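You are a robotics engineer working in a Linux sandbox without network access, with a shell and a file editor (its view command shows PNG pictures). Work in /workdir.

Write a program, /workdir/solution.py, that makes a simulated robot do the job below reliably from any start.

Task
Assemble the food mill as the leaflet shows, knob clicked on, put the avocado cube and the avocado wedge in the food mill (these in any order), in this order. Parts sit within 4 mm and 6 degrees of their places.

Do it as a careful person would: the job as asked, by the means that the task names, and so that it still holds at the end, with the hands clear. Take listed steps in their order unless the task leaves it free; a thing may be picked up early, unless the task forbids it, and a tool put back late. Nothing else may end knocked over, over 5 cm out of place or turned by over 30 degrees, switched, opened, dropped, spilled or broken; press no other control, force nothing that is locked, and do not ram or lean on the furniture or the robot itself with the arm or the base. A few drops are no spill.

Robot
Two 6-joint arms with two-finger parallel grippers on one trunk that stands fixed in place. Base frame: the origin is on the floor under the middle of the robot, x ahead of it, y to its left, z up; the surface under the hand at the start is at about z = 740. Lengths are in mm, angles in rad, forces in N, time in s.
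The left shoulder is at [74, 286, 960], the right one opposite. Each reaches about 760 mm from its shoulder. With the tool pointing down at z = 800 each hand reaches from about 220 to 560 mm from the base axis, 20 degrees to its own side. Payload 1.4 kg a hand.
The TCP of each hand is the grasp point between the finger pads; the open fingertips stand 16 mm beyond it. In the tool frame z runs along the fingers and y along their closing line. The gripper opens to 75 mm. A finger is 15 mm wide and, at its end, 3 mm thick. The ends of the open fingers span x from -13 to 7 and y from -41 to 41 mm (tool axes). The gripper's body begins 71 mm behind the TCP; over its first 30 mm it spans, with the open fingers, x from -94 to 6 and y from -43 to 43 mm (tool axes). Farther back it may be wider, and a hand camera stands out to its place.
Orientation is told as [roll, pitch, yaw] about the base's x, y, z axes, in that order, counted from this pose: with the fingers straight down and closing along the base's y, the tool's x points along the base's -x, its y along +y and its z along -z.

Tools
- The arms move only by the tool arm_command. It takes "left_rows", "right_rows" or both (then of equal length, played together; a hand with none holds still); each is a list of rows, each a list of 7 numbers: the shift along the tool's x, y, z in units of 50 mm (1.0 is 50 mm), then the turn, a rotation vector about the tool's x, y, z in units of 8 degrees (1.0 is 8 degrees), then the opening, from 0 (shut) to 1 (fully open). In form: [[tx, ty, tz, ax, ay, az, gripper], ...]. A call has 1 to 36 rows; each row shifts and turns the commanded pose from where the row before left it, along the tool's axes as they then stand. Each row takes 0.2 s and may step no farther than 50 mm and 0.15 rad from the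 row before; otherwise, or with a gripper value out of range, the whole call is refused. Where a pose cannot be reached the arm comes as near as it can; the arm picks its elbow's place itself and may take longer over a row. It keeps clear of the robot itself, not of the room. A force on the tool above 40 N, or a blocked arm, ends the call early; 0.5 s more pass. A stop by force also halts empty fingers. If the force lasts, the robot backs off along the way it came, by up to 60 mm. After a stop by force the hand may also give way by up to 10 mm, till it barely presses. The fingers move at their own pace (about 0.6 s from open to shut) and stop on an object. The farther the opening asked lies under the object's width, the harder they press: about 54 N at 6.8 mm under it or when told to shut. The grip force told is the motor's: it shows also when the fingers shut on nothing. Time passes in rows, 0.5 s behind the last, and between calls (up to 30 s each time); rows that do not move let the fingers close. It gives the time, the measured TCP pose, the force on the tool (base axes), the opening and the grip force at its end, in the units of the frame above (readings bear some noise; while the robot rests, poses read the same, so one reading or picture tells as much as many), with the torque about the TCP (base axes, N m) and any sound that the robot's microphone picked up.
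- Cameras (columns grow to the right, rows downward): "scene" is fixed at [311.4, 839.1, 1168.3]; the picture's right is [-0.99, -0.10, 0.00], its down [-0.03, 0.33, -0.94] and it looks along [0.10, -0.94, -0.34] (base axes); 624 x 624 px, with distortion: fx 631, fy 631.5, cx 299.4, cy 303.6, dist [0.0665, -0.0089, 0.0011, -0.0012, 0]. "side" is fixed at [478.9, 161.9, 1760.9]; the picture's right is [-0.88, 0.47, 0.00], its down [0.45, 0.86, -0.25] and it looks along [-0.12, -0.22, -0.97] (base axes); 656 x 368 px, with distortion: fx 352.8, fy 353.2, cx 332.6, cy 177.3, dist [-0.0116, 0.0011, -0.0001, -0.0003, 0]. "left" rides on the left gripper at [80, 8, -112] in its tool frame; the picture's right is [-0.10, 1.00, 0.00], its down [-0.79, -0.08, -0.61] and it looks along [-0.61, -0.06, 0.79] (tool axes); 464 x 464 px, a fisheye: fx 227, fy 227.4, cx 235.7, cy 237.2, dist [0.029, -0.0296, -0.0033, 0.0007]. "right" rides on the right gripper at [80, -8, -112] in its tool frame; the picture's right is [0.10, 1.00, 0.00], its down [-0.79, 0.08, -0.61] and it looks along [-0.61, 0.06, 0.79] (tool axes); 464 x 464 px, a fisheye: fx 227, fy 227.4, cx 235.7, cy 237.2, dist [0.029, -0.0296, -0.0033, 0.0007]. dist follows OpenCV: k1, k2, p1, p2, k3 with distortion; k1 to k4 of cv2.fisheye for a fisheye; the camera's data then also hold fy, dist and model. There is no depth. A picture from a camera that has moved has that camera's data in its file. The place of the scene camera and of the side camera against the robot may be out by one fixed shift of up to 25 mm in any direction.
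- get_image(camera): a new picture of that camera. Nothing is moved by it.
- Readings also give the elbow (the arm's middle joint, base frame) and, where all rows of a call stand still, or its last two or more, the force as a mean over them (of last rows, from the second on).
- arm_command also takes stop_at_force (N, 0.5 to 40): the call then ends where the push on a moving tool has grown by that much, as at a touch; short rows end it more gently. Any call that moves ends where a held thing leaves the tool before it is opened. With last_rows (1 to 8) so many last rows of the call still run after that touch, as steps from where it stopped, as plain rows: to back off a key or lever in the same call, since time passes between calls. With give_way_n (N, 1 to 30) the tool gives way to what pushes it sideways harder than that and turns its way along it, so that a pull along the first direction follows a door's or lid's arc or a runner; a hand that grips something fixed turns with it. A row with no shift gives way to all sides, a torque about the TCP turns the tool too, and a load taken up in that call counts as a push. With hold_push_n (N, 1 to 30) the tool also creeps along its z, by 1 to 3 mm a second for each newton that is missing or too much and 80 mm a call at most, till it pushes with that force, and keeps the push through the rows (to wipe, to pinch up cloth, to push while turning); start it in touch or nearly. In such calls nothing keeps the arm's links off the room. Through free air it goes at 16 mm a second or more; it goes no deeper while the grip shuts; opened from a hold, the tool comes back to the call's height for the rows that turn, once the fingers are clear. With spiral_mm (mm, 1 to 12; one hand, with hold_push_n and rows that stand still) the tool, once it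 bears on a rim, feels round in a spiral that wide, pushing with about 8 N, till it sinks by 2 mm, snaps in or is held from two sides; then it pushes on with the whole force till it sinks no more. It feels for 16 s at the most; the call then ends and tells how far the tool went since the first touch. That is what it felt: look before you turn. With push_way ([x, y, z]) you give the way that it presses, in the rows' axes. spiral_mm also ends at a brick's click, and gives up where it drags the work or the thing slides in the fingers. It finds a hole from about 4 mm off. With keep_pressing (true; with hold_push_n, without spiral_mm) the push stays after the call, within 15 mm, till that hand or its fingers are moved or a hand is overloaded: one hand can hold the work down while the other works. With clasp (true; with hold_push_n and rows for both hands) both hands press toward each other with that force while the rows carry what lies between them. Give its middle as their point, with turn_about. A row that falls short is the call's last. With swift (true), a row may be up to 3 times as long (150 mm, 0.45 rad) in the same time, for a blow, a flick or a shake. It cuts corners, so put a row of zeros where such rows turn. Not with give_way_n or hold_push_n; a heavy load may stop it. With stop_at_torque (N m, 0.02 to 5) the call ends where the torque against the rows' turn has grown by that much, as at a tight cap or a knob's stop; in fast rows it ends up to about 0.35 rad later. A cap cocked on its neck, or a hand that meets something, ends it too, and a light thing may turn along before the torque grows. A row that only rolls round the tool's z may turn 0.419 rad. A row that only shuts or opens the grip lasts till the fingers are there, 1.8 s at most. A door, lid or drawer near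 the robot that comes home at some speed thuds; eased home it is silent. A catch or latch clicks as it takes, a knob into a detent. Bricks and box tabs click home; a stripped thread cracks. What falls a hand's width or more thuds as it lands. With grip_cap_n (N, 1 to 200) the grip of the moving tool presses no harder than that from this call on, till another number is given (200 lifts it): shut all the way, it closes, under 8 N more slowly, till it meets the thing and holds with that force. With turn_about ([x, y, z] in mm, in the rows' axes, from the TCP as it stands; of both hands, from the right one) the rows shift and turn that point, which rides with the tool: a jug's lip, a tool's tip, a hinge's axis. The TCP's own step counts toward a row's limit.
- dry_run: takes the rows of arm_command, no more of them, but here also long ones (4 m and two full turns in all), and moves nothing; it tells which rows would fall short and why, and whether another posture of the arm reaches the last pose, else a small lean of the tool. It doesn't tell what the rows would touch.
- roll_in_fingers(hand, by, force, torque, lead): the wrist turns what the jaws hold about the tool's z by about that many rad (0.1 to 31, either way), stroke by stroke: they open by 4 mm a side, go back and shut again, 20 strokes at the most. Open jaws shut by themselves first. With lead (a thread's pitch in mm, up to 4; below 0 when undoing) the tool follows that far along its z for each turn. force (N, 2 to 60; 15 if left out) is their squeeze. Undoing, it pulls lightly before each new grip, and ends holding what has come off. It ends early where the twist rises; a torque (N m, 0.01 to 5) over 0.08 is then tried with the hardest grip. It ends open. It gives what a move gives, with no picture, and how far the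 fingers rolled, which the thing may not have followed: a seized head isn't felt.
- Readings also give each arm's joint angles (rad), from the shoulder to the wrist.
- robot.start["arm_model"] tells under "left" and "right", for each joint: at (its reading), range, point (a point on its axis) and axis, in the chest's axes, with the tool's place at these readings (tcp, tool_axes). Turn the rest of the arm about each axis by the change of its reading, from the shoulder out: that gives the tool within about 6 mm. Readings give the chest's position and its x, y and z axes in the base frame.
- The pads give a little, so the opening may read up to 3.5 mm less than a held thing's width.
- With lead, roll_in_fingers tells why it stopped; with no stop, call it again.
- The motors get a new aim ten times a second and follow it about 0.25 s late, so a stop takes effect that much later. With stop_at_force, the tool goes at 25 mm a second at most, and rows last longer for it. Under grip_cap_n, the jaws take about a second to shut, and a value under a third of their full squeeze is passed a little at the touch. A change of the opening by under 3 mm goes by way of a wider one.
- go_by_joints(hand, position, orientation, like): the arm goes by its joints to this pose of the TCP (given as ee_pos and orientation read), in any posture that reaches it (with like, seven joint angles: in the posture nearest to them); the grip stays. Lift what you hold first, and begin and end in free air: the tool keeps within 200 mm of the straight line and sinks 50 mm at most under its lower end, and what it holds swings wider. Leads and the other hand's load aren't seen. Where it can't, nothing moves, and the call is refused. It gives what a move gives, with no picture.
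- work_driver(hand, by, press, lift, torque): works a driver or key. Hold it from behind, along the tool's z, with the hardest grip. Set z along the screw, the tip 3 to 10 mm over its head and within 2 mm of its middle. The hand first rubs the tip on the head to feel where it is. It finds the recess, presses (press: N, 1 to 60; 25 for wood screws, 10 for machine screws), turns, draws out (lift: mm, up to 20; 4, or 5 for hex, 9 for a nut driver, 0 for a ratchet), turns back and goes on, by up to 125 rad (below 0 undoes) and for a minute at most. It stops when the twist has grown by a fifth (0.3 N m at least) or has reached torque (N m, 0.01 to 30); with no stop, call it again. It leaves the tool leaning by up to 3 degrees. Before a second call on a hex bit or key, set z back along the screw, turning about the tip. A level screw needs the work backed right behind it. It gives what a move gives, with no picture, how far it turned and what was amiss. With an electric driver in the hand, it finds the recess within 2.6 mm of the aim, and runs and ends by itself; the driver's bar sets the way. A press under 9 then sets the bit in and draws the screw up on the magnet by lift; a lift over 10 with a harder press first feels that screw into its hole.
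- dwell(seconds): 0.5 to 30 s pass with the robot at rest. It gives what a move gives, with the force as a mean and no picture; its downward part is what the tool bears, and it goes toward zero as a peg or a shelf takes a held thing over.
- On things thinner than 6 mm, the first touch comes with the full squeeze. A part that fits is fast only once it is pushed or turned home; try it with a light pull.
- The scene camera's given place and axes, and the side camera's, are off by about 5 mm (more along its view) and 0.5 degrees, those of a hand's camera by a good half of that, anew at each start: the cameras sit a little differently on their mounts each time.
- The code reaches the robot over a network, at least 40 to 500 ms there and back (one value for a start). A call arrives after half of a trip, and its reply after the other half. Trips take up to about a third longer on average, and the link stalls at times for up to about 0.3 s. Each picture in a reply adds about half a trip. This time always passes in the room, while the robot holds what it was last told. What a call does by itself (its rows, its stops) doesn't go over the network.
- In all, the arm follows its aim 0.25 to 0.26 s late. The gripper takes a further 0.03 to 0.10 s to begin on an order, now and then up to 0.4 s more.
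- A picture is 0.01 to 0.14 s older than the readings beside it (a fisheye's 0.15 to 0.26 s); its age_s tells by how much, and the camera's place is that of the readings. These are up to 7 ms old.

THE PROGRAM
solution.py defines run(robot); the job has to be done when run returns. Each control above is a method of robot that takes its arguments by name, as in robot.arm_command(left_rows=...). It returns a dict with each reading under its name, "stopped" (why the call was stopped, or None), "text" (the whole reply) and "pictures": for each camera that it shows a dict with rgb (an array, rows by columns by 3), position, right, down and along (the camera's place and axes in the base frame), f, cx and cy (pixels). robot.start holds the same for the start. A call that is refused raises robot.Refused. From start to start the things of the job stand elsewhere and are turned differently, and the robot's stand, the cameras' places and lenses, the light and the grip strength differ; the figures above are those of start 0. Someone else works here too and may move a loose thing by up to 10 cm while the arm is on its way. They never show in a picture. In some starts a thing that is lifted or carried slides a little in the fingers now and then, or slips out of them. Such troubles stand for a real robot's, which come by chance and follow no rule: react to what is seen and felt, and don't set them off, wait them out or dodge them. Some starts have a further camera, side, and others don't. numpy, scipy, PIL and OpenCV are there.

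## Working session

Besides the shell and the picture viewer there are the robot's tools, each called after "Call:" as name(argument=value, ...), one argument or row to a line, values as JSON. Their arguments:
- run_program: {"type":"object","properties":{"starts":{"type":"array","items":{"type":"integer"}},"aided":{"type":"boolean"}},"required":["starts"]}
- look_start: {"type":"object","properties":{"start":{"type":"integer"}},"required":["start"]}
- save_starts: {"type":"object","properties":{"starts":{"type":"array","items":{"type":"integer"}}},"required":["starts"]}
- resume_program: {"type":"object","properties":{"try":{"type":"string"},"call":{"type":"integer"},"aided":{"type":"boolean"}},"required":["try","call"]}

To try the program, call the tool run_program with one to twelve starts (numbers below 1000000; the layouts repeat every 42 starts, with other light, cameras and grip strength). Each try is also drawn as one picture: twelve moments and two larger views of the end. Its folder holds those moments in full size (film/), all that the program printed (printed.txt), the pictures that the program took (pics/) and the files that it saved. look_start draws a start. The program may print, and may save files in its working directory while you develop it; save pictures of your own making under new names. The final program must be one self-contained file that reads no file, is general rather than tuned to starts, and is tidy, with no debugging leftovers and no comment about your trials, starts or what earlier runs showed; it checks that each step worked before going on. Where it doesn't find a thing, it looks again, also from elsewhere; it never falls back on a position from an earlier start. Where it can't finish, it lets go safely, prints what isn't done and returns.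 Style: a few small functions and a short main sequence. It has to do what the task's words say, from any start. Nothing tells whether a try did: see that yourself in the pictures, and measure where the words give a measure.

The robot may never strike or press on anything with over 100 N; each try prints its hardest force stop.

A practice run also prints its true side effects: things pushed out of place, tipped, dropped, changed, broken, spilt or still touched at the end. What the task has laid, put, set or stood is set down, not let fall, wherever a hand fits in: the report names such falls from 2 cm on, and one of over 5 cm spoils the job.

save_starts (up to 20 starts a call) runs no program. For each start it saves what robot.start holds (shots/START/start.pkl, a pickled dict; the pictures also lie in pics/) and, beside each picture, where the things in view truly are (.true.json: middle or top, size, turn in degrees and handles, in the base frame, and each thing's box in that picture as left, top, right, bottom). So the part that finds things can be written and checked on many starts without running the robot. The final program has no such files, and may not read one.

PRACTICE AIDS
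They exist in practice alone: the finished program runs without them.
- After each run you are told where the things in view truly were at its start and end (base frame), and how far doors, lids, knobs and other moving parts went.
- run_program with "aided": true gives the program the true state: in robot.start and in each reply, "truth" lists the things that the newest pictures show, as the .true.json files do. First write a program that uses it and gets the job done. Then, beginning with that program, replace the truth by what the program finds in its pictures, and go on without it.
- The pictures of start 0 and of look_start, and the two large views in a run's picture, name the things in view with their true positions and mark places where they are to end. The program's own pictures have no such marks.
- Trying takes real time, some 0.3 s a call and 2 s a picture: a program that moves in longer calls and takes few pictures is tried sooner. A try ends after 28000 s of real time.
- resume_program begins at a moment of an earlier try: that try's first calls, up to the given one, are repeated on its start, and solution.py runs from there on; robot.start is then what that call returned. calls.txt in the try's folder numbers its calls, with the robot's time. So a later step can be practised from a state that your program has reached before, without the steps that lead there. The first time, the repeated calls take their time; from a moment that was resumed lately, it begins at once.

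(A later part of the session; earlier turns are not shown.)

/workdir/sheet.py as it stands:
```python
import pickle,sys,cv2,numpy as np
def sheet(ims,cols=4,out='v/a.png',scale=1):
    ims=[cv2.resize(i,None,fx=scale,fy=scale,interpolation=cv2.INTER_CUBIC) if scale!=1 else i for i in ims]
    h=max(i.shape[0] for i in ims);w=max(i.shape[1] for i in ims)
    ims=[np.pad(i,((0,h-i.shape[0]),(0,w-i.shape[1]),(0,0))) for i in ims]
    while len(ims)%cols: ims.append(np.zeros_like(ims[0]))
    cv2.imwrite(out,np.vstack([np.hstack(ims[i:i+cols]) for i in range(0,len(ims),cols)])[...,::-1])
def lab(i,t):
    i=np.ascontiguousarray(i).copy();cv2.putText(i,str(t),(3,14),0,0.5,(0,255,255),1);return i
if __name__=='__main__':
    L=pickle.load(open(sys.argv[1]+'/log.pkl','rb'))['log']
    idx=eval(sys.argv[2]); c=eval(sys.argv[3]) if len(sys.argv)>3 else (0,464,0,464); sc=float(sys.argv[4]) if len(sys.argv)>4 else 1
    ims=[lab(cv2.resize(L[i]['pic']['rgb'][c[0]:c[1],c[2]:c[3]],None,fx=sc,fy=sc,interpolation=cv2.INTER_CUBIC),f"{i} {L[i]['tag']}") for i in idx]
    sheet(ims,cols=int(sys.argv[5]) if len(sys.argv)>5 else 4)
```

Call:
run_program(
  starts=[3,6],
  aided=true,
)

```text
start 3: the program ran to its end; ended at 404 s after 264 calls; force stops 0; side effects: none; picture: runs/011_start3/film.png
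truly, at the start (base frame, mm): yellow pudding basin middle [368.0, 42.0, 776.0], turned 22.0 degrees; mill hopper middle [471.0, 313.0, 774.0], turned 74.0 degrees; sieve disc middle [581.0, -123.0, 793.0], turned -90.0 degrees; crank paddle middle [463.0, -160.0, 800.0], turned -6.0 degrees; coil spring middle [332.0, -263.0, 750.0], turned 116.0 degrees; lock knob middle [280.0, -212.0, 749.0], turned 109.0 degrees; avocado cube middle [546.0, 36.0, 756.0], turned -114.0 degrees; food mill top [461.0, 276.0, 765.0], turned -16.0 degrees; avocado wedge middle [528.0, -20.0, 756.0], turned -102.0 degrees; oak peg board middle [449.0, -186.0, 757.0], turned -96.0 degrees; blue tasting dish middle [537.0, 8.0, 744.0], turned -108.0 degrees; condensed milk tin middle [347.0, -375.0, 773.0], turned -90.0 degrees; sprinkles jar middle [432.0, -375.0, 777.0], turned -90.0 degrees; chocolate tub middle [557.0, -297.0, 767.0], turned -90.0 degrees; vanilla bottle middle [510.0, -383.0, 781.0], turned -90.0 degrees; wafer box middle [590.0, -383.0, 780.0], turned -90.0 degrees
truly, at the end (base frame, mm): yellow pudding basin middle [368.0, 43.0, 776.0], turned 20.0 degrees; mill hopper middle [406.0, 48.0, 810.0], turned 8.0 degrees; sieve disc middle [369.0, 44.0, 833.0], turned -37.0 degrees; crank paddle middle [377.0, 44.0, 834.0], turned 1.0 degrees; lock knob middle [280.0, -212.0, 749.0], turned 109.0 degrees; avocado cube middle [546.0, 36.0, 756.0], turned -114.0 degrees; food mill top [368.0, 43.0, 802.0], turned -82.0 degrees; avocado wedge middle [528.0, -20.0, 756.0], turned -102.0 degrees; oak peg board middle [446.0, -188.0, 757.0], turned -94.0 degrees; condensed milk tin middle [347.0, -375.0, 773.0], turned -90.0 degrees; sprinkles jar middle [432.0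, -375.0, 777.0], turned -90.0 degrees; vanilla bottle middle [510.0, -383.0, 781.0], turned -90.0 degrees; chocolate tub middle [557.0, -297.0, 767.0], turned -90.0 degrees; brown carton left bottom flap middle [360.0, -515.0, 748.0], turned to 0.0 degrees (shut 90.0, open 0.0); brown carton front bottom flap middle [356.0, -540.0, 742.0], turned to 0.0 degrees (shut 90.0, open 0.0); blue tasting dish middle [537.0, 8.0, 744.0], turned -108.0 degrees
truly, parts that move: brown carton left bottom flap turns from 90 (shut) to 0 (open) degrees: 0 at the start, 0 to 0 on the way, 0 at the end; brown carton front bottom flap turns from 90 (shut) to 0 (open) degrees: 0 at the start, 0 to 0 on the way, 0 at the end; brown carton left wall turns from 90 (shut) to 0 (open) degrees: 2 at the start, 2 to 2 on the way, 2 at the end; brown carton left top flap turns from 90 (shut) to 0 (open) degrees: 0 at the start, 0 to 0 on the way, 0 at the end
                                  ~~~~~~^^^^^^^^^^^^^^^^
  File "solution.py", line 1157, in bring
    pick(arm, step, grip)
    ~~~~^^^^^^^^^^^^^^^^^
  File "solution.py", line 1114, in pick
    raise Trouble(f'the {thing.name} is not where it was')
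<run_path>.Trouble: the knob is not where it was

start 6: the program ran to its end; ended at 87 s after 35 calls; force stops 0; side effects: none; picture: runs/011_start6/film.png
truly, at the start (base frame, mm): yellow pudding basin middle [370.0, 111.0, 776.0], turned -96.0 degrees; mill hopper middle [413.0, 355.0, 774.0], turned 86.0 degrees; sieve disc middle [469.0, -81.0, 793.0], turned -95.0 degrees; crank paddle middle [310.0, -68.0, 800.0], turned -1.0 degrees; coil spring middle [370.0, -207.0, 750.0], turned 0.0 degrees; lock knob middle [207.0, -53.0, 749.0], turned 156.0 degrees; avocado cube middle [213.0, 95.0, 756.0], turned -84.0 degrees; food mill top [411.0, 317.0, 765.0], turned -4.0 degrees; avocado wedge middle [226.0, 38.0, 756.0], turned -72.0 degrees; oak peg board middle [299.0, -96.0, 757.0], turned -91.0 degrees; blue tasting dish middle [219.0, 66.0, 744.0], turned -78.0 degrees; condensed milk tin middle [247.0, -275.0, 773.0], turned -90.0 degrees; sprinkles jar middle [332.0, -275.0, 777.0], turned -90.0 degrees; chocolate tub middle [457.0, -197.0, 767.0], turned -90.0 degrees; vanilla bottle middle [410.0, -283.0, 781.0], turned -90.0 degrees; wafer box middle [490.0, -283.0, 780.0], turned -90.0 degrees
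truly, at the end (base frame, mm): yellow pudding basin middle [370.0, 111.0, 776.0], turned -96.0 degrees; mill hopper middle [413.0, 355.0, 774.0], turned 86.0 degrees; sieve disc middle [469.0, -81.0, 793.0], turned -95.0 degrees; crank paddle middle [310.0, -68.0, 800.0], turned -1.0 degrees; coil spring middle [370.0, -207.0, 750.0], turned 0.0 degrees; lock knob middle [207.0, -53.0, 749.0], turned 156.0 degrees; avocado cube middle [213.0, 95.0, 756.0], turned -84.0 degrees; food mill top [411.0, 317.0, 765.0], turned -4.0 degrees; avocado wedge middle [226.0, 38.0, 756.0], turned -72.0 degrees; brown carton left bottom flap middle [260.0, -415.0, 748.0], turned to 0.0 degrees (shut 90.0, open 0.0); sprinkles jar middle [332.0, -275.0, 777.0], turned -90.0 degrees; brown carton left wall middle [350.0, -415.0, 748.0], turned to 2.0 degrees (shut 90.0, open 0.0); condensed milk tin middle [247.0, -275.0, 773.0], turned -90.0 degrees; brown carton front bottom flap middle [256.0, -440.0, 742.0], turned to 0.0 degrees (shut 90.0, open 0.0); brown carton middle [350.0, -440.0, 742.0], turned -90.0 degrees; vanilla bottle middle [410.0, -283.0, 781.0], turned -90.0 degrees
truly, parts that move: brown carton left bottom flap turns from 90 (shut) to 0 (open) degrees: 0 at the start, 0 to 0 on the way, 0 at the end; brown carton left wall turns from 90 (shut) to 0 (open) degrees: 2 at the start, 2 to 2 on the way, 2 at the end; brown carton front bottom flap turns from 90 (shut) to 0 (open) degrees: 0 at the start, 0 to 0 on the way, 0 at the end; brown carton left top flap turns from 90 (shut) to 0 (open) degrees: 0 at the start, 0 to 0 on the way, 0 at the end; brown carton front top flap turns from 90 (shut) to 0 (open) degrees: 0 at the start, 0 to 0 on the way, 0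 at the end
show(out, *a, **k)
  File "solution.py", line 970, in plan
    resting = hold_costs(step, rests, 60, world.crowding)
  File "solution.py", line 938, in hold_costs
    cost += np.array(own)[tilts.ravel(), None]
ValueError: operands could not be broadcast together with shapes (0,2,46) (0,1) (0,2,46)
```

```bash
cd /workdir; cut -c1-200 runs/011_start3/log.txt | grep -v "^ *File\|^    [a-z~]" | head -190
```

```text
[35 75s]   found basin [368.1  45.5 775.2] 0 T[368.  42. 776.] y22 t0
[35 75s]   found hopper [466.8 319.2 775.1] 0 T[471. 313. 774.] y74 t0
[35 75s]   found dish [536.8  14.  746. ] 0 T[537.   8. 744.] y-108 t0
[35 75s]   found board [ 451.6 -179.   757.5] 0 T[ 449. -186.  757.] y-96 t0
[35 75s]   found disc [ 583.8 -116.2  793.8] 0 T[ 581. -123.  793.] y-90 t0
[35 75s]   found paddle [ 465.2 -154.8  800. ] 2 T[ 463. -160.  800.] y-6 t2
[35 75s]   found avocado wedge [528.6 -13.7 754.7] 0 T[528. -20. 756.] y-102 t0
[35 75s]   found avocado cube [545.4  41.9 754.8] 0 T[546.  36. 756.] y-114 t0
[35 75s]   found knob [ 283.3 -210.5  748.1] 0 T[ 280. -212.  749.] y109 t0
[35 75s]   found spring [ 336.2 -261.2  748.9] 0 T[ 332. -263.  750.] y116 t0
[35 75s] ==== BRING hopper
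[35 75s] PLAN hopper L h76 p15 q[-0.2  0.7  1.5  0.8  1.8  1.1] -> h10 p15 q[0.5 0.8 1.3 0.9 1.7 0.7] (True, np.float64(0.09333020916667037))
[37 108s] o1 hopper moved [ 0.1  0.6 -0.5] tilt0.1 z740.6 hop0.85(788) T[471. 313. 774.] y74 t0
[38 110s]     shift [2.4 0.8 2.9] z829.4 lag[1.3 0.4 2.8] F[0.2 0.2 1.4] w37.3
[39 112s]     shift [-0.5  0.2 -1.9] z824.6 lag[0.8 0.6 1. ] F[0.1 0.  0. ] w37.3
[40 113s]     shift [-0.8  0.3 -1.8] z824.7 lag[ 0.1  1.  -0.8] F[ 0.9  0.2 -0.4] w37.3
[41 114s]     shift [-1.4 -0.2 -1.6] z824.9 lag[-1.3  0.8 -2.4] F[-1.6 -0.1 -0.9] w37.3
[41 114s]   settle [-1.4 -0.2 -1.6] 0.4deg F[-1.6 -0.1 -0.9]
[42 114s] o2 hopper moved [-0.2 -0.1  0.3] tilt0.1 z740.9 hop0.81(879)/0.85(788) T[471. 313. 774.] y74 t0
[43 116s]     shift [3.  0.4 6.1] z810.9 lag[1.7 1.1 3.8] F[2.1 0.7 0.5] w37.3
[44 117s]     shift [-0.2 -0.4  0.3] z805.0 lag[1.5 0.7 4. ] F[-0.2  0.3  1.3] w37.3
[44 117s]   settle [-0.2 -0.4  0.3] 0.2deg F[-0.2  0.3  1.3]
[45 119s]   fingers 21.5 53.7N
[46 120s]     shift [-3.8 -0.1 -8.7] z805.4 lag[-2.1  0.7 -5.7] F[-3.3 -0.4 -2.6] w21.5
[47 122s]     shift [-1.4 -0.8 -3.8] z811.6 lag[-3.5 -0.1 -9.6] F[-1.3  0.1 -3.8] w21.5
[48 123s]     shift [ 1.3  0.2 -0.2] z821.4 lag[-2.2  0.1 -9.8] F[-0.4  0.7 -3.6] w21.5
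[49 131s]   travel right [267.5 -19.3 817.8] off [ 1.1  1.  42. ] 0.5deg
[50 135s]   travel left [463.5  62.3 889.4] off [ 3.3  1.  -1. ] 0.6deg
[52 135s] o3 hopper moved [-0.5  0.3 -0.8] tilt1.4 rel[ 3.1  2.2 88.6] hop0.70(847)/0.83(499) bas0.00(0)/0.41(332) T[409.  50. 855.] y10 t1
[53 137s]     shift [-2.5  2.2 -8.8] z873.9 lag[ 1.   3.1 -9.9] F[ 5.3 -3.  -2.1] w21.5
[54 138s]     shift [-1.1  0.2 -0.4] z882.3 lag[  0.    3.1 -10.3] F[ 3.4 -1.9 -2.4] w21.5
[55 139s]     shift [ 0.4 -0.8  1.5] z884.2 lag[ 0.4  2.3 -8.8] F[ 0.7 -0.6 -2.4] w21.5
[56 141s]     shift [-0.3 -0.   1.9] z884.6 lag[ 0.   2.3 -6.9] F[-1.4  1.1 -2.3] w21.5
[56 141s]   settle [-0.3 -0.   1.9] 0.4deg F[-1.4  1.1 -2.3]
[58 141s] o4 hopper moved [0.4 0.2 0.1] tilt0.6 rel[ 1.5 -1.3 87.3] hop0.74(848)/0.72(520) bas0.00(0)/0.18(303) T[405.  48. 851.] y8 t1
[59 142s]     shift [ 2.  -1.3  5.2] z877.5 lag[ 1.9  1.  -1.6] F[-0.1  0.1 -1.1] w21.5
[60 144s]     shift [-1.2  0.6 -3.7] z868.5 lag[ 0.7  1.7 -5.4] F[ 3.2 -2.1 -1.1] w21.5
[61 145s]     shift [-0.4  0.4  0.3] z872.5 lag[ 0.4  2.  -5.1] F[-4.7  3.  -3. ] w21.5
[61 145s]   settle [-0.4  0.4  0.3] 0.1deg F[-4.7  3.  -3. ]
[63 145s] o5 hopper moved [-0.   0.1 -0. ] tilt0.3 rel[ 0.4 -1.3 78.4] hop0.74(846)/0.60(561) bas0.00(0)/0.13(268) T[404.  50. 839.] y9 t1
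[64 147s]     shift [-0.1  0.3 -0.4] z868.8 lag[ 0.3  2.4 -5.5] F[ 2.  -1.2 -2. ] w21.5
[64 147s]   settle [-0.1  0.3 -0.4] 0.2deg F[ 2.  -1.2 -2. ]
[65 148s]     shift [ 0.3 -0.6  4. ] z862.1 lag[ 0.5  1.8 -1.5] F[ 0.6 -0.2 -0.5] w21.5
[67 148s] o6 hopper moved [-0.2  0.1 -0.2] tilt0.7 rel[ 0.4 -1.7 67.9] hop0.70(845)/0.59(580) bas0.00(0)/0.11(243) T[404.  50. 828.] y9 t2
[68 150s]     shift [-1.  -0.5  5.5] z851.2 lag[-0.5  1.3  4. ] F[ 3.6 -1.6  2.4] w21.5
[70 150s] o7 hopper moved [-0.4  0.2  0.6] tilt0.8 rel[-1.4 -1.  59.2] hop0.71(843)/0.50(623) bas0.00(0)/0.09(216) T[402.  51. 819.] y9 t1
[71 152s]     shift [ 1.8 -0.9  8.4] z841.7 lag[ 1.2  0.4 12.5] F[ 3.9 -2.8  5.7] w21.6
[73 152s] o8 hopper moved [0.8 1.3 2.1] tilt3.8 rel[ 3.5 -0.4 47.5] hop0.13(861)/0.21(623) bas0.00(0)/0.17(109) T[402.  51. 817.] y9 t5
[74 154s]     shift [-0.2 -1.4 12.1] z836.0 lag[ 2.  -1.  24.5] F[-4.5  3.   7.4] w21.5
[76 154s] o9 hopper moved [-1.1  0.3  3.1] tilt2.3 rel[ 1.3 -0.9 49.7] hop0.20(861)/0.19(622) bas0.00(0)/0.18(103) T[401.  49. 816.] y8 t9
[77 156s]     shift [ 4.3 -1.3 15.7] z832.3 lag[ 7.3 -2.  40.1] F[-3.4  2.9 12.8] w21.5
[79 156s] o10 hopper moved [-1.7  0.5  2.3] tilt1.6 rel[ 2.4 -1.  50.2] hop0.17(856)/0.22(604) bas0.00(0)/0.40(110) T[407.  50. 815.] y7 t10
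[80 158s]   fingers 36.6 0.0N
[81 160s]     shift [-0.7  0.5 -9.8] z809.1 lag[-0.3  1.6 -5.3] F[-2.7  2.  -0.8] w36.6
[83 160s] o11 hopper moved [-1.8 -1.8  0.3] tilt0.8 rel[-1.  -3.1 51. ] hop0.45(884)/0.50(617) bas0.00(0)/0.12(96) T[406.  48. 810.] y8 t0
[84 168s]   travel right [ 290. -400. 1000.] off [ 0.8  2.2 38.8] 0.5deg
[85 173s] ==== BRING disc
[85 173s] PLAN disc R h-12 p40 q[0.4 0.8 1.4 0.4 2.  0.5] -> h40 p40 q[0.9 0.4 1.9 0.2 1.7 0.1] (True, np.float64(0.0))
[86 178s]   travel right [ 578.2 -115.2  902.3] off [ 2.1  0.8 39.3] 0.1deg
[87 178s] o12 disc moved [-0.4  2.6  1.1] tilt0.2 z741.9 dis0.82(248) T[ 581. -123.  793.] y-90 t0
[88 181s]     shift [-2.1  0.7  3.3] z866.7 lag[-0.1  1.5 42.6] F[ 0.6 -0.   1.1] w20.9
[89 182s]     shift [-1.2 -0.6 -2.5] z860.9 lag[-1.2  0.9 40.1] F[-5.  -2.5 -0. ] w20.9
[90 183s]     shift [0.8 0.6 0.4] z863.8 lag[-0.6  1.4 40.5] F[-1.9 -0.9  0.1] w20.9
[91 184s]     shift [0.5 1.2 0.6] z864.0 lag[-0.   2.7 41.1] F[ 0.5  0.2 -0.1] w20.9
[91 184s]   settle [0.5 1.2 0.6] 0.1deg F[ 0.5  0.2 -0.1]
[92 184s] o13 disc moved [ 0.  -0.1 -0.3] tilt0.2 z741.6 dis0.78(338)/0.83(248) T[ 581. -123.  793.] y-90 t0
[93 186s]     shift [ 2.1 -0.4  1.2] z839.3 lag[ 2.1  2.3 42.3] F[-0.5  0.5  1.4] w20.9
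[94 187s]     shift [-0.   0.5 -0.2] z837.9 lag[ 2.4  2.8 42.1] F[-0.3 -0.1  0.3] w20.9
[94 187s]   settle [-0.   0.5 -0.2] 0.1deg F[-0.3 -0.1  0.3]
[95 189s]   fingers 6.8 54.0N
[96 191s]     shift [-1.6 -1.5 -9.4] z838.5 lag[ 0.7  1.5 32.7] F[ 0.7 -0.1 -1.9] w6.8
[97 192s]     shift [-5.5 -2.  -5.3] z843.1 lag[-4.8 -0.4 27.4] F[-0.4 -0.7 -3.2] w6.8
[98 194s]     shift [ 1.3 -0.3  2.1] z855.2 lag[-3.5 -0.7 29.4] F[ 1.5  0.7 -2. ] w6.8
[100 203s]   travel right [362.3  42.2 956.5] off [-4.2 -1.9 36.7] 1.0deg
[102 203s] o14 disc moved [-1.2 -0.7  0.9] tilt1.3 rel[ -3.7  -5.6 115. ] dis0.88(316)/0.71(341) hop0.30(578)/0.70(569) T[362.  37. 945.] y-38 t2
[103 205s]     shift [1.7 0.3 0.7] z956.8 lag[-2.9 -2.1 37.3] F[1.1 0.2 0.2] w6.8
[104 206s]     shift [ 0.6  0.2 -1.6] z954.6 lag[-2.1 -1.8 35.8] F[ 0.3 -1.  -1.1] w6.8
[105 207s]     shift [ 0.5 -0.8 -2. ] z954.2 lag[-1.8 -2.7 33.8] F[ 0.1  0.1 -1.8] w6.8
[106 209s]     shift [-0.3  0.2 -1.7] z954.5 lag[-2.3 -2.6 32.1] F[ 0.3 -1.1 -2.2] w6.8
[106 209s]   settle [-0.3  0.2 -1.7] 0.4deg F[ 0.3 -1.1 -2.2]
[108 209s] o15 disc moved [ 0.6  1.1 -2.1] tilt1.1 rel[-0.7 -3.5 76.1] dis0.57(316)/0.64(328) hop0.83(759)/0.63(463) T[365.  41. 906.] y-39 t1
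[109 210s]     shift [-1.5 -0.   6. ] z955.4 lag[-3.1 -3.  38.2] F[-0.3 -0.2 -0.8] w6.8
[110 212s]     shift [-0.4  0.5  0.8] z950.2 lag[-3.  -2.2 39. ] F[0.2 0.1 0.7] w6.8
[111 213s]     shift [-1.  -0.5 -2.4] z947.0 lag[-3.8 -2.6 36.7] F[-2.4 -2.2 -1.6] w6.8
[112 214s]     shift [ 0.3  0.5 -1.5] z947.9 lag[-3.8 -2.1 35.2] F[-1.1 -1.8 -2. ] w6.8
[112 214s]   settle [ 0.3  0.5 -1.5] 0.3deg F[-1.1 -1.8 -2. ]
[114 214s] o16 disc moved [-0.1 -1.3  1.4] tilt1.0 rel[-2.2  0.5 71.4] dis0.82(318)/0.79(334) hop0.83(783)/0.78(563) T[366.  45. 900.] y-40 t1
[115 216s]     shift [-0.4  0.1  0.7] z948.2 lag[-4.8 -1.8 35.8] F[-0.5 -0.1 -0.9] w6.8
[116 217s]     shift [ 0.8 -0.3  0.6] z948.1 lag[-4.3 -1.9 36.3] F[-0.3 -0.8 -0.3] w6.8
[117 218s]     shift [2.2 0.4 1.1] z948.6 lag[-2.1 -1.5 37.4] F[2.2 1.9 0.5] w6.8
[118 219s]     shift [ 0.2  0.1 -0.9] z946.6 lag[-1.4 -1.4 36.6] F[-0.1 -0.2 -1.4] w6.8
[118 219s]   settle [ 0.2  0.1 -0.9] 0.2deg F[-0.1 -0.2 -1.4]
[119 221s]     shift [-0.9  0.1  2.6] z939.1 lag[-2.3 -1.4 39.2] F[0.9 1.1 0.3] w6.8
[121 221s] o17 disc moved [-0.  -0.2  0.2] tilt0.1 rel[-0.1 -0.6 62.7] dis0.82(320)/0.78(332) hop0.80(787)/0.76(563) T[368.  44. 891.] y-39 t1
[122 223s]     shift [-0.2 -0.8 -0.4] z924.0 lag[-2.6 -2.1 38.9] F[0.2 0.3 0.5] w6.8
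[124 223s] o18 disc moved [-0.4  0.2 -0.2] tilt0.2 rel[-0.4 -0.5 47.8] dis0.80(317)/0.76(318) hop0.79(775)/0.75(514) T[367.  44. 876.] y-39 t1
[125 224s]     shift [-0.2  0.1  0.7] z912.9 lag[-2.8 -1.9 39.6] F[-0.1  0.5  0.6] w6.8
[127 224s] o19 disc moved [ 0.3 -0.1  0.3] tilt0.4 rel[-1.3  0.5 36.9] dis0.82(315)/0.61(249) hop0.78(775)/0.73(499) T[367.  45. 865.] y-39 t1
[128 227s]     shift [ 0.8  1.5 -0.9] z899.1 lag[-2.3 -0.5 38.8] F[0.1 0.7 1. ] w6.8
[130 227s] o20 disc moved [ 0.1  0.1 -0.1] tilt0.1 rel[ 1.   2.3 23.2] dis0.70(283)/0.62(223) hop0.79(772)/0.77(501) T[369.  46. 851.] y-38 t1
[131 229s]     shift [-0.5 -0.3 -0.1] z887.7 lag[-3.1 -0.9 38.7] F[0.1 0.5 0.6] w6.8
[133 229s] o21 disc moved [-0.   0.2  0.1] tilt0.1 rel[-0.5 -0.5 11.9] dis0.68(225)/0.56(206) hop0.70(731)/0.77(500) T[367.  43. 840.] y-37 t1
[134 230s]     shift [0.2 0.5 1.8] z881.6 lag[-3.  -0.6 40.6] F[-0.4 -0.1  0.3] w6.8
[136 230s] o22 disc moved [ 0.4  0.2 -0. ] tilt0.5 rel[0.4 0.2 6. ] dis0.64(219)/0.58(197) hop0.67(789)/0.76(493) T[368.  44. 834.] y-37 t1
[137 232s]     shift [1.5 1.7 3.8] z881.3 lag[-1.8  0.9 44.3] F[0.4 0.7 5.4] w6.8
[139 232s] o23 disc moved [-0.4 -0.4  0. ] tilt0.2 rel[1.3 0.9 5.8] dis0.64(217)/0.58(198) hop0.65(806)/0.77(506) T[369.  44. 834.] y-37 t1
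[140 235s]   fingers 21.1 0.1N
[141 237s]     shift [ 1.1 -1.1 -7.9] z898.6 lag[-0.9 -0.1 36.5] F[ 0.1  0.7 -1.4] w21.1
[143 237s] o24 disc moved [ 0.8 -0.9 -0.1] tilt0.9 rel[1.1 0.9 5.4] dis0.67(273)/0.56(226) hop0.71(853)/0.76(555) T[369.  44. 833.] y-37 t0
[145 246s]   travel right [ 290. -400. 1000.] off [ 2.1  1.4 41. ] 0.2deg
[145 246s] ==== BRING paddle
[145 246s] PLAN paddle R h-5 p28 q[0.4 0.5 2.  0.2 1.8 0.4] -> h-0 p30 q[0.9 0.6 1.6 0.6 2.  0.9] (True, np.float64(0.4))
[146 250s]   travel right [ 451.6 -153.5  892.3] off [ 1.6 -0.6 43.2] 0.3deg
[147 250s] o25 paddle moved [ 0.4  1.6 -0. ] tilt1.8 z751.8 pad0.87(240) T[ 463. -160.  800.] y-6 t2
[148 253s]     shift [-1.2  2.3  1.2] z853.6 lag[ 0.6  1.3 44.6] F[ 1.2 -0.   1.1] w32.2
[149 255s]     shift [ 0.3  0.8 -1.4] z851.0 lag[ 0.9  2.1 43.2] F[-1.3 -0.2  1.2] w32.2
[150 256s]     shift [ 0.4  0.3 -1.4] z851.0 lag[ 1.3  2.5 41.9] F[1.1 1.  0.3] w32.2
[151 257s]     shift [-1.2 -0.5 -1.6] z850.8 lag[ 0.   2.  40.3] F[-0.9  0.1  0. ] w32.2
[151 257s]   settle [-1.2 -0.5 -1.6] 0.4deg F[-0.9  0.1  0. ]
[152 257s] o26 paddle moved [-0.2 -0.4  0.1] tilt1.4 z751.8 pad0.72(330)/0.89(241) T[ 463. -160.  800.] y-6 t2
[153 260s]     shift [ 2.3 -0.2  2.1] z799.5 lag[ 1.6  1.5 42.7] F[-0.7  0.4  1.3] w32.2
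[154 261s]     shift [ 0.1 -0.6  0.1] z797.5 lag[ 1.9  1.  42.8] F[-0.2 -0.5  1. ] w32.2
[154 261s]   settle [ 0.1 -0.6  0.1] 0.3deg F[-0.2 -0.5  1. ]
[155 263s]   fingers 17.2 53.4N
[156 264s]     shift [-2.6 -1.2 -6.9] z799.9 lag[-0.7  0.9 35.3] F[ 0.4 -0.3 -2.5] w17.2
[157 265s]     shift [-1.   0.4  0.2] z810.1 lag[-1.7  1.3 35.4] F[ 0.2  0.  -2.8] w17.2
[158 267s]     shift [-2.1 -2.  -1.5] z818.7 lag[-3.8 -0.6 33.9] F[ 0.1 -0.4 -2.5] w17.2
[160 275s]   travel right [362.8  51.  950.3] off [-0.1 -0.2 41.6] 0.6deg
[162 275s] o27 paddle moved [-2.2  0.2 -0.5] tilt0.7 rel[ -0.6  -0.7 160.6] pad0.56(259)/0.66(180) dis0.67(201)/0.70(164) T[376.  46. 992.] y-1 t1
[163 277s]     shift [-0.8  1.1 -6.1] z941.2 lag[-1.   0.3 35.6] F[1.2 2.1 0.6] w16.8
[164 279s]     shift [-0.1  0.4 -1.8] z945.4 lag[-1.3  0.2 33.8] F[ 1.1  2.8 -0.3] w16.8
[165 280s]     shift [-0.3 -0.1 -0.3] z946.9 lag[-1.6  0.2 33.5] F[ 0.1  0.6 -1.9] w16.8
[165 280s]   settle [-0.3 -0.1 -0.3] 0.2deg F[ 0.1  0.6 -1.9]
[167 280s] o28 paddle moved [ 0.1  0.  -0. ] tilt0.7 rel[ -1.1   0.3 115.4] pad0.61(259)/0.73(188) dis0.73(189)/0.72(155) T[376.  46. 946.] y0 t1
[168 282s]     shift [-1.4  0.2  6.8] z947.3 lag[-2.7  0.9 40.2] F[-1.8 -2.6 -1.1] w16.8
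[169 283s]     shift [ 0.7 -1.4 -1.8] z938.8 lag[-1.7 -0.  38.4] F[-2.5 -3.3 -2.2] w16.8
[170 284s]     shift [ 0.2 -0.6  0.5] z941.0 lag[-1.6 -0.9 38.9] F[-1.8 -2.5 -1.7] w16.8
[171 285s]     shift [ 1.   1.  -2.7] z937.9 lag[-0.8 -0.1 36.3] F[2.1 3.7 0.8] w16.8
[171 285s]   settle [ 1.   1.  -2.7] 0.3deg F[2.1 3.7 0.8]
[173 285s] o29 paddle moved [0.1 0.1 0.1] tilt0.1 rel[  1.8   0.7 106.4] pad0.59(258)/0.73(190) dis0.71(185)/0.74(138) T[379.  46. 938.] y-1 t1
[174 287s]     shift [ 0.5  0.6 -0.6] z939.9 lag[-0.3  0.4 35.7] F[ 1.9  2.6 -0.7] w16.8
[175 288s]     shift [-0.1 -0.5 -0.1] z940.4 lag[-0.5 -0.2 35.6] F[ 1.6  2.2 -0.1] w16.8
[175 288s]   settle [-0.1 -0.5 -0.1] 0.1deg F[ 1.6  2.2 -0.1]
[176 289s]     shift [-1.1  0.   5.1] z934.6 lag[-1.6 -0.2 40.7] F[-0.4 -1.1 -0.1] w16.8
[178 289s] o30 paddle moved [-0.  -0.1  0.2] tilt0.4 rel[  0.   -0.9 103.3] pad0.59(255)/0.69(186) dis0.72(176)/0.69(139) T[377.  45. 934.] y-1 t1
[179 292s]     shift [ 0.4 -0.4  1.5] z918.8 lag[-0.9 -0.6 42.3] F[0.9 1.  0.8] w16.8
[181 292s] o31 paddle moved [-0.  -0.  -0.2] tilt0.2 rel[ 1.3 -0.9 87.7] pad0.55(257)/0.72(182) dis0.76(164)/0.79(120) T[377.  45. 919.] y-1 t1
[182 294s]     shift [ 0.1 -0.5 -0.9] z904.2 lag[-0.8 -1.3 41.4] F[0.2 0.  0.3] w16.8
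[184 294s] o32 paddle moved [0.1 0.4 0.1] tilt0.9 rel[ 1.4 -0.8 73.3] pad0.61(259)/0.65(176) dis0.68(129)/0.82(101) T[377.  45. 904.] y0 t1
[185 295s]     shift [ 0.  -0.5  0.6] z893.5 lag[-0.2 -2.  42.1] F[ 0.4 -0.7  0.7] w16.8
[187 295s] o33 paddle moved [ 0.2  0.  -0.4] tilt0.5 rel[ 0.7 -0.1 62.3] pad0.56(258)/0.52(170) dis0.67(97)/0.75(82) T[376.  45. 893.] y0 t1
[188 297s]     shift [ 0.1 -0.2  0.2] z881.5 lag[ 0.2 -2.4 42.4] F[0.2 0.5 0.8] w16.8
[190 297s] o34 paddle moved [ 0.6 -0.   0.4] tilt0.1 rel[ 1.3 -0.4 50.7] pad0.54(256)/0.52(166) dis0.56(73)/0.57(61) T[376.  44. 882.] y0 t1
[191 299s]     shift [1.  0.1 1. ] z869.9 lag[ 1.2 -2.4 43.4] F[0.  0.1 0.8] w16.8
[193 299s] o35 paddle moved [-0.1 -0.4 -0.4] tilt0.6 rel[ 1.6  0.  38.5] pad0.61(255)/0.58(159) dis0.46(77)/0.61(41) T[376.  44. 870.] y0 t1
[194 301s]     shift [1.1 0.6 2. ] z859.3 lag[ 2.2 -1.4 45.4] F[ 0.7 -0.5  1.2] w16.8
[196 301s] o36 paddle moved [-1.3  1.5  0.2] tilt1.8 rel[ 1.2  0.3 27.6] pad0.49(254)/0.65(140) dis0.44(93)/0.68(35) T[376.  44. 859.] y0 t1
[197 303s]     shift [1.  0.6 0.8] z846.5 lag[ 3.7 -2.  46.4] F[0.9 1.2 1.1] w16.8
[199 303s] o37 paddle moved [ 1.2 -1.6  0.1] tilt1.1 rel[ 1.4  0.7 15.5] pad0.65(174)/0.60(119) dis0.69(84)/0.81(26) T[376.  44. 847.] y0 t2
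[200 305s]     shift [ 0.5  0.6 -1.9] z834.1 lag[ 3.8 -0.6 44.5] F[-0.3 -1.1  0.9] w16.8
[202 305s] o38 paddle moved [-0.9 -0.2  0.2] tilt2.0 rel[0.3 0.8 3.7] pad0.57(123)/0.81(100) dis0.78(92)/0.81(24) T[376.  43. 834.] y0 t2
[203 307s]     shift [ 0.3 -0.3  0.1] z833.5 lag[ 3.9  0.5 44.4] F[-1.8 -3.7  0.1] w16.8
[205 307s] o39 paddle moved [ 1.7 -0.3 -0.4] tilt1.6 rel[2.  0.6 2.6] pad0.56(107)/0.56(99) dis0.65(96)/0.03(23) T[375.  44. 834.] y-1 t1
[206 309s]   fingers 32.2 0.2N
[207 312s]     shift [-1.5 -0.3 -7.3] z880.2 lag[-0.5  0.1 36. ] F[-0.8 -1.8 -2. ] w32.2
[209 312s] o40 paddle moved [ 0.3 -0.5 -0.1] tilt1.9 rel[2.4 0.9 1.5] pad0.60(268)/0.69(147) dis0.62(152)/0.56(25) T[375.  43. 834.] y0 t1
[211 320s]   travel right [ 290. -400. 1000.] off [-0.1  0.7 41.2] 0.3deg
[211 320s] ==== BRING spring
[211 320s] PLAN spring R h51 p20 q[ 0.1  0.3  2.5  0.1  1.3 -0.8] -> h10 p20 q[0.9 0.7 1.3 0.9 1.8 0.7] (True, np.float64(0.4))
[212 328s]   travel right [ 333.7 -264.3  820. ] off [ 0.8  0.6 43.8] 0.5deg
[213 328s] o41 spring moved [-0.7 -0.4 -0.1] tilt0.0 z738.8 spr0.65(43) T[ 332. -263.  750.] y116 t0
[214 332s]     shift [-0.1  1.3 -2.5] z777.4 lag[ 0.5  1.8 41.8] F[0.1 0.5 0.9] w28.1
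[215 333s]     shift [-0.8  0.4 -2.3] z777.6 lag[-0.3  2.2 39.4] F[ 0.2  0.7 -1.3] w28.1
[216 334s]     shift [-1.7 -0.1 -1.1] z778.8 lag[-2.1  2.2 38.3] F[ 0.2  0.8 -1.6] w28.1
[217 335s]     shift [-1.2  0.2 -0.2] z779.7 lag[-3.4  2.4 38.1] F[-0.5  0.5 -1.2] w28.1
[217 335s]   settle [-1.2  0.2 -0.2] 0.3deg F[-0.5  0.5 -1.2]
[218 335s] o42 spring moved [ 1.   0.1 -0.4] tilt0.0 z738.4 spr0.58(62)/0.62(42) T[ 332. -263.  750.] y116 t0
[219 337s]     shift [3.6 1.2 3.9] z765.4 lag[ 0.   3.5 42.2] F[ 0.  -0.2  1.6] w28.1
[220 338s]     shift [ 0.2  0.2 -0.2] z761.3 lag[ 0.7  3.9 41.9] F[0.4 0.4 1.7] w28.1
[220 338s]   settle [ 0.2  0.2 -0.2] 0.2deg F[0.4 0.4 1.7]
[221 341s]   fingers 13.6 15.9N
[222 342s]     shift [-0.4 -0.2 -0.9] z768.8 lag[-1.5  2.9 39.4] F[ 0.2 -0.3 -2. ] w13.6
[223 343s]     shift [-0.7 -0.3 -0.4] z778.4 lag[-2.2  2.6 38.9] F[-0.1 -0.1 -1.6] w13.6
[224 345s]     shift [ 1.8 -0.9  0.8] z789.3 lag[-0.4  1.7 39.6] F[ 1.  -0.2 -1.9] w13.6
[226 354s]   travel right [358.2  50.4 927.4] off [ 2.5  1.8 41. ] 0.3deg
[228 354s] o43 spring moved [ 2.7 -1.2 -0.7] tilt1.9 rel[  2.9   2.2 159. ] spr0.47(23)/0.67(32) pad0.71(219)/0.54(201) T[368.  49. 954.] y76 t1
[229 357s]     shift [-1.3 -2.6 -0.7] z924.6 lag[ 0.9  0.5 40.1] F[ 0.  -0.4  0.1] w13.6
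[230 358s]     shift [-0.9  0.7  1. ] z926.2 lag[-0.1  1.  41.1] F[-0.9 -1.4 -0.6] w13.6
[231 360s]     shift [ 1.4 -0.1  0.3] z925.5 lag[ 1.4  1.  41.4] F[-0.2 -0.4 -0.3] w13.6
[232 361s]     shift [-0.4  0.8 -2.1] z923.2 lag[ 1.2  2.  39.3] F[0.5 0.3 0. ] w13.6
```

```bash
cd /workdir; cat > sh.py <<'E'
import sys,cv2,numpy as np
from sheet import sheet
run=sys.argv[1];idx=eval(sys.argv[2]);cols=int(sys.argv[3]) if len(sys.argv)>3 else 2;sc=float(sys.argv[4]) if len(sys.argv)>4 else 1
sheet([cv2.imread(f'runs/{run}/o{i:03d}.jpg')[...,::-1] for i in idx],cols,scale=sc)
E
python3 sh.py 011_start3 [3,7,16,23,29,39] 2; cut -c1-200 runs/011_start3/log.txt | grep -v "^ *File\|^    [a-z~]\| shift" | tail -22; python3 - <<'E'
import pickle
f=open('/workdir/runs/011_start3/rec.pk','rb')
for i in range(36):
    n,name,k,r=pickle.load(f)
    if name=='arm_command':
        t=r['text'];x=[l for l in t.split('\n') if not l.split(':')[0].replace('right_','').replace('left_','') in('t','ee_pos','orientation','wrist_force','torque','width','finger_force','joint angles','elbow','chest position','chest axes','mean force','truth')]
        if x: print(n,list(k),len(list(k.values())[0]),str(x)[:300])
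E
```

```text
[226 354s]   travel right [358.2  50.4 927.4] off [ 2.5  1.8 41. ] 0.3deg
[228 354s] o43 spring moved [ 2.7 -1.2 -0.7] tilt1.9 rel[  2.9   2.2 159. ] spr0.47(23)/0.67(32) pad0.71(219)/0.54(201) T[368.  49. 954.] y76 t1
[232 361s]   settle [-0.4  0.8 -2.1] 0.2deg F[0.5 0.3 0. ]
[234 361s] o44 spring moved [-2.1 -0.6  1.2] tilt1.6 rel[  0.5  -1.3 115.7] spr0.38(30)/0.83(20) pad0.68(228)/0.63(195) T[366.  45. 909.] y76 t3
[238 367s]   settle [-0.9  0.6  1.6] 0.3deg F[0.3 0.  0. ]
[240 367s] o45 spring moved [-0.  -0.1 -0.1] tilt1.5 rel[  0.8  -1.6 110.3] spr0.48(35)/0.80(21) pad0.61(232)/0.68(194) T[366.  46. 904.] y76 t2
[244 373s]   settle [ 0.5 -0.5  0.8] 0.1deg F[-0.6 -0.5  0.1]
[247 375s] o46 spring moved [ 0.2 -0.6  0.2] tilt0.8 rel[  0.6  -1.7 101.2] spr0.39(35)/0.95(18) pad0.61(239)/0.72(194) T[366.  45. 895.] y76 t3
[250 377s] o47 spring moved [-2.8 -0.8  1.7] tilt0.7 rel[-1.2 -3.3 90.3] spr0.31(43)/0.57(13) pad0.56(246)/0.68(195) T[367.  45. 881.] y76 t3
[253 379s] o48 spring moved [-1.7  1.5  0.2] tilt1.5 rel[-2.9 -1.1 75.1] spr0.79(21)/0.52(11) pad0.58(228)/0.71(181) T[367.  45. 866.] y76 t3
[256 381s] o49 spring moved [-0.3 -0.1  0.3] tilt1.5 rel[-2.9 -1.3 75.5] spr0.85(20)/0.53(16) pad0.60(229)/0.68(179) T[369.  45. 866.] y77 t4
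[257 384s]   fingers 28.8 0.1N
[260 385s] o50 spring moved [ 4.   0.7 -2.5] tilt0.6 rel[ 0.6 -0.7 72.7] spr0.47(62)/0.54(27) pad0.50(263)/0.71(185) T[369.  45. 865.] y77 t1
[262 394s]   travel right [ 290. -400. 1000.] off [ 5.5  2.3 37.3] 0.3deg
[262 394s] ==== BRING knob
[262 394s] PLAN knob L h-36 p35 q[1.2 1.  1.3 0.3 1.9 0.5] -> h-80 p35 q[ 0.6  0.2  1.9  0.5  1.1 -0.7] (True, np.float64(0.0))
[264 404s] o51 knob moved [ 1.7 -7.4  1.1] tilt0.0 z740.2 kno0.43(67) T[ 280. -212.  749.] y109 t0
[264 404s] Traceback (most recent call last):
         ~~~~~~~~~~~~~~~~~~~~~~~~~~~~~~~~~~~~~~~~~~~~~^^^^^^^
                                                                                                    ~~~~~~^^^^^^^^^^^^^^^^
<run_path>.Trouble: the knob is not where it was

1 ['right_rows'] 14 ["right joints allow a turn about the tool's z of: [2.269, -2.094]"]
2 ['left_rows'] 12 ["left joints allow a turn about the tool's z of: [2.094, -2.269]"]
4 ['left_rows'] 12 ["left joints allow a turn about the tool's z of: [2.443, -1.745]"]
6 ['left_rows'] 11 ["left joints allow a turn about the tool's z of: [2.094, -2.094]"]
8 ['left_rows'] 9 ["left joints allow a turn about the tool's z of: [2.094, -1.92]"]
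10 ['left_rows'] 16 ["left joints allow a turn about the tool's z of: [0.698, -3.316]"]
12 ['left_rows'] 21 ["left joints allow a turn about the tool's z of: [2.094, -2.094]"]
14 ['left_rows'] 15 ["left joints allow a turn about the tool's z of: [3.491, -0.698]"]
16 ['left_rows'] 29 ["left joints allow a turn about the tool's z of: [0.349, -3.84]"]
18 ['left_rows'] 21 ["left joints allow a turn about the tool's z of: [2.094, -2.269]"]
19 ['right_rows'] 10 ["right joints allow a turn about the tool's z of: [2.269, -1.92]"]
21 ['right_rows'] 12 ["right joints allow a turn about the tool's z of: [1.745, -2.443]"]
23 ['right_rows'] 11 ["right joints allow a turn about the tool's z of: [2.094, -2.094]"]
25 ['right_rows'] 9 ["right joints allow a turn about the tool's z of: [1.92, -2.094]"]
27 ['right_rows'] 16 ["right joints allow a turn about the tool's z of: [3.316, -0.698]"]
29 ['right_rows'] 21 ["right joints allow a turn about the tool's z of: [2.094, -2.094]"]
31 ['right_rows'] 15 ["right joints allow a turn about the tool's z of: [0.698, -3.491]"]
33 ['right_rows'] 29 ["right joints allow a turn about the tool's z of: [3.84, -0.349]"]
35 ['right_rows'] 21 ["right joints allow a turn about the tool's z of: [2.269, -2.094]"]
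36 ['left_rows'] 14 ["left joints allow a turn about the tool's z of: [3.316, -0.873]"]
```

View /workdir/v/a.png

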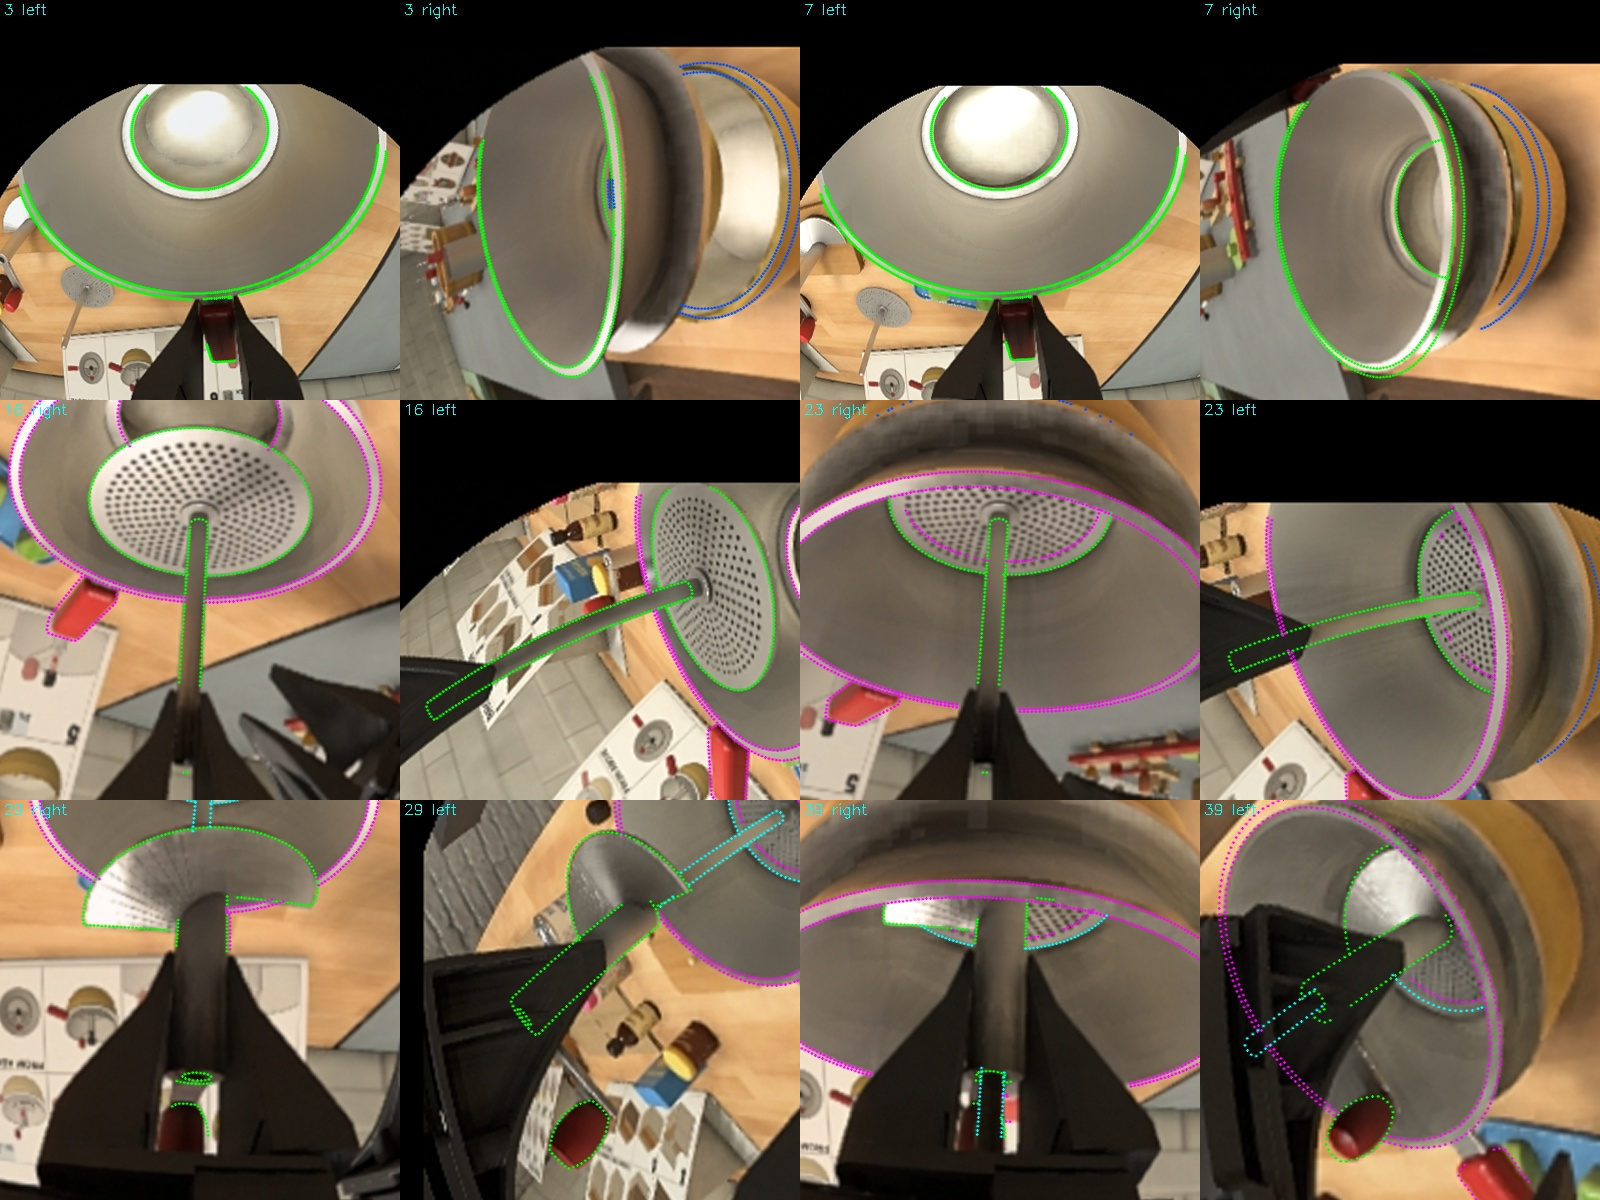

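```bash
cd /workdir; python3 sh.py 011_start3 [42,43,45,47,49,50,51] 2; cat > rr.py <<'E'
import pickle,sys
def calls(run):
    f=open(f'/workdir/runs/{run}/rec.pk','rb');out={}
    try:
        while 1: n,name,k,r=pickle.load(f);out[n]=(name,k,r)
    except EOFError: return out
def extra(r): return [l for l in r['text'].split('\n') if not l.split(':')[0].replace('right_','').replace('left_','') in('t','ee_pos','orientation','wrist_force','torque','width','finger_force','joint angles','elbow','chest position','chest axes','mean force','truth') and 'joints allow' not in l]
if __name__=='__main__':
    for n,(name,k,r) in calls(sys.argv[1]).items():
        if name!='get_image' and extra(r): print(n,name,list(k),str(extra(r))[:500])
E
python3 rr.py 011_start3
```

```text
49 arm_command ['right_rows'] ["right hand out of reach, approached as far as the arm can: row 31 (row 31: the arm would meet the robot's body; short by 11.0 mm and 0.0 rad)"]
263 arm_command ['left_rows'] ["left hand out of reach, approached as far as the arm can: row 26 (row 26: the arm would meet the robot's body; short by 4.0 mm and 0.0 rad)"]
```

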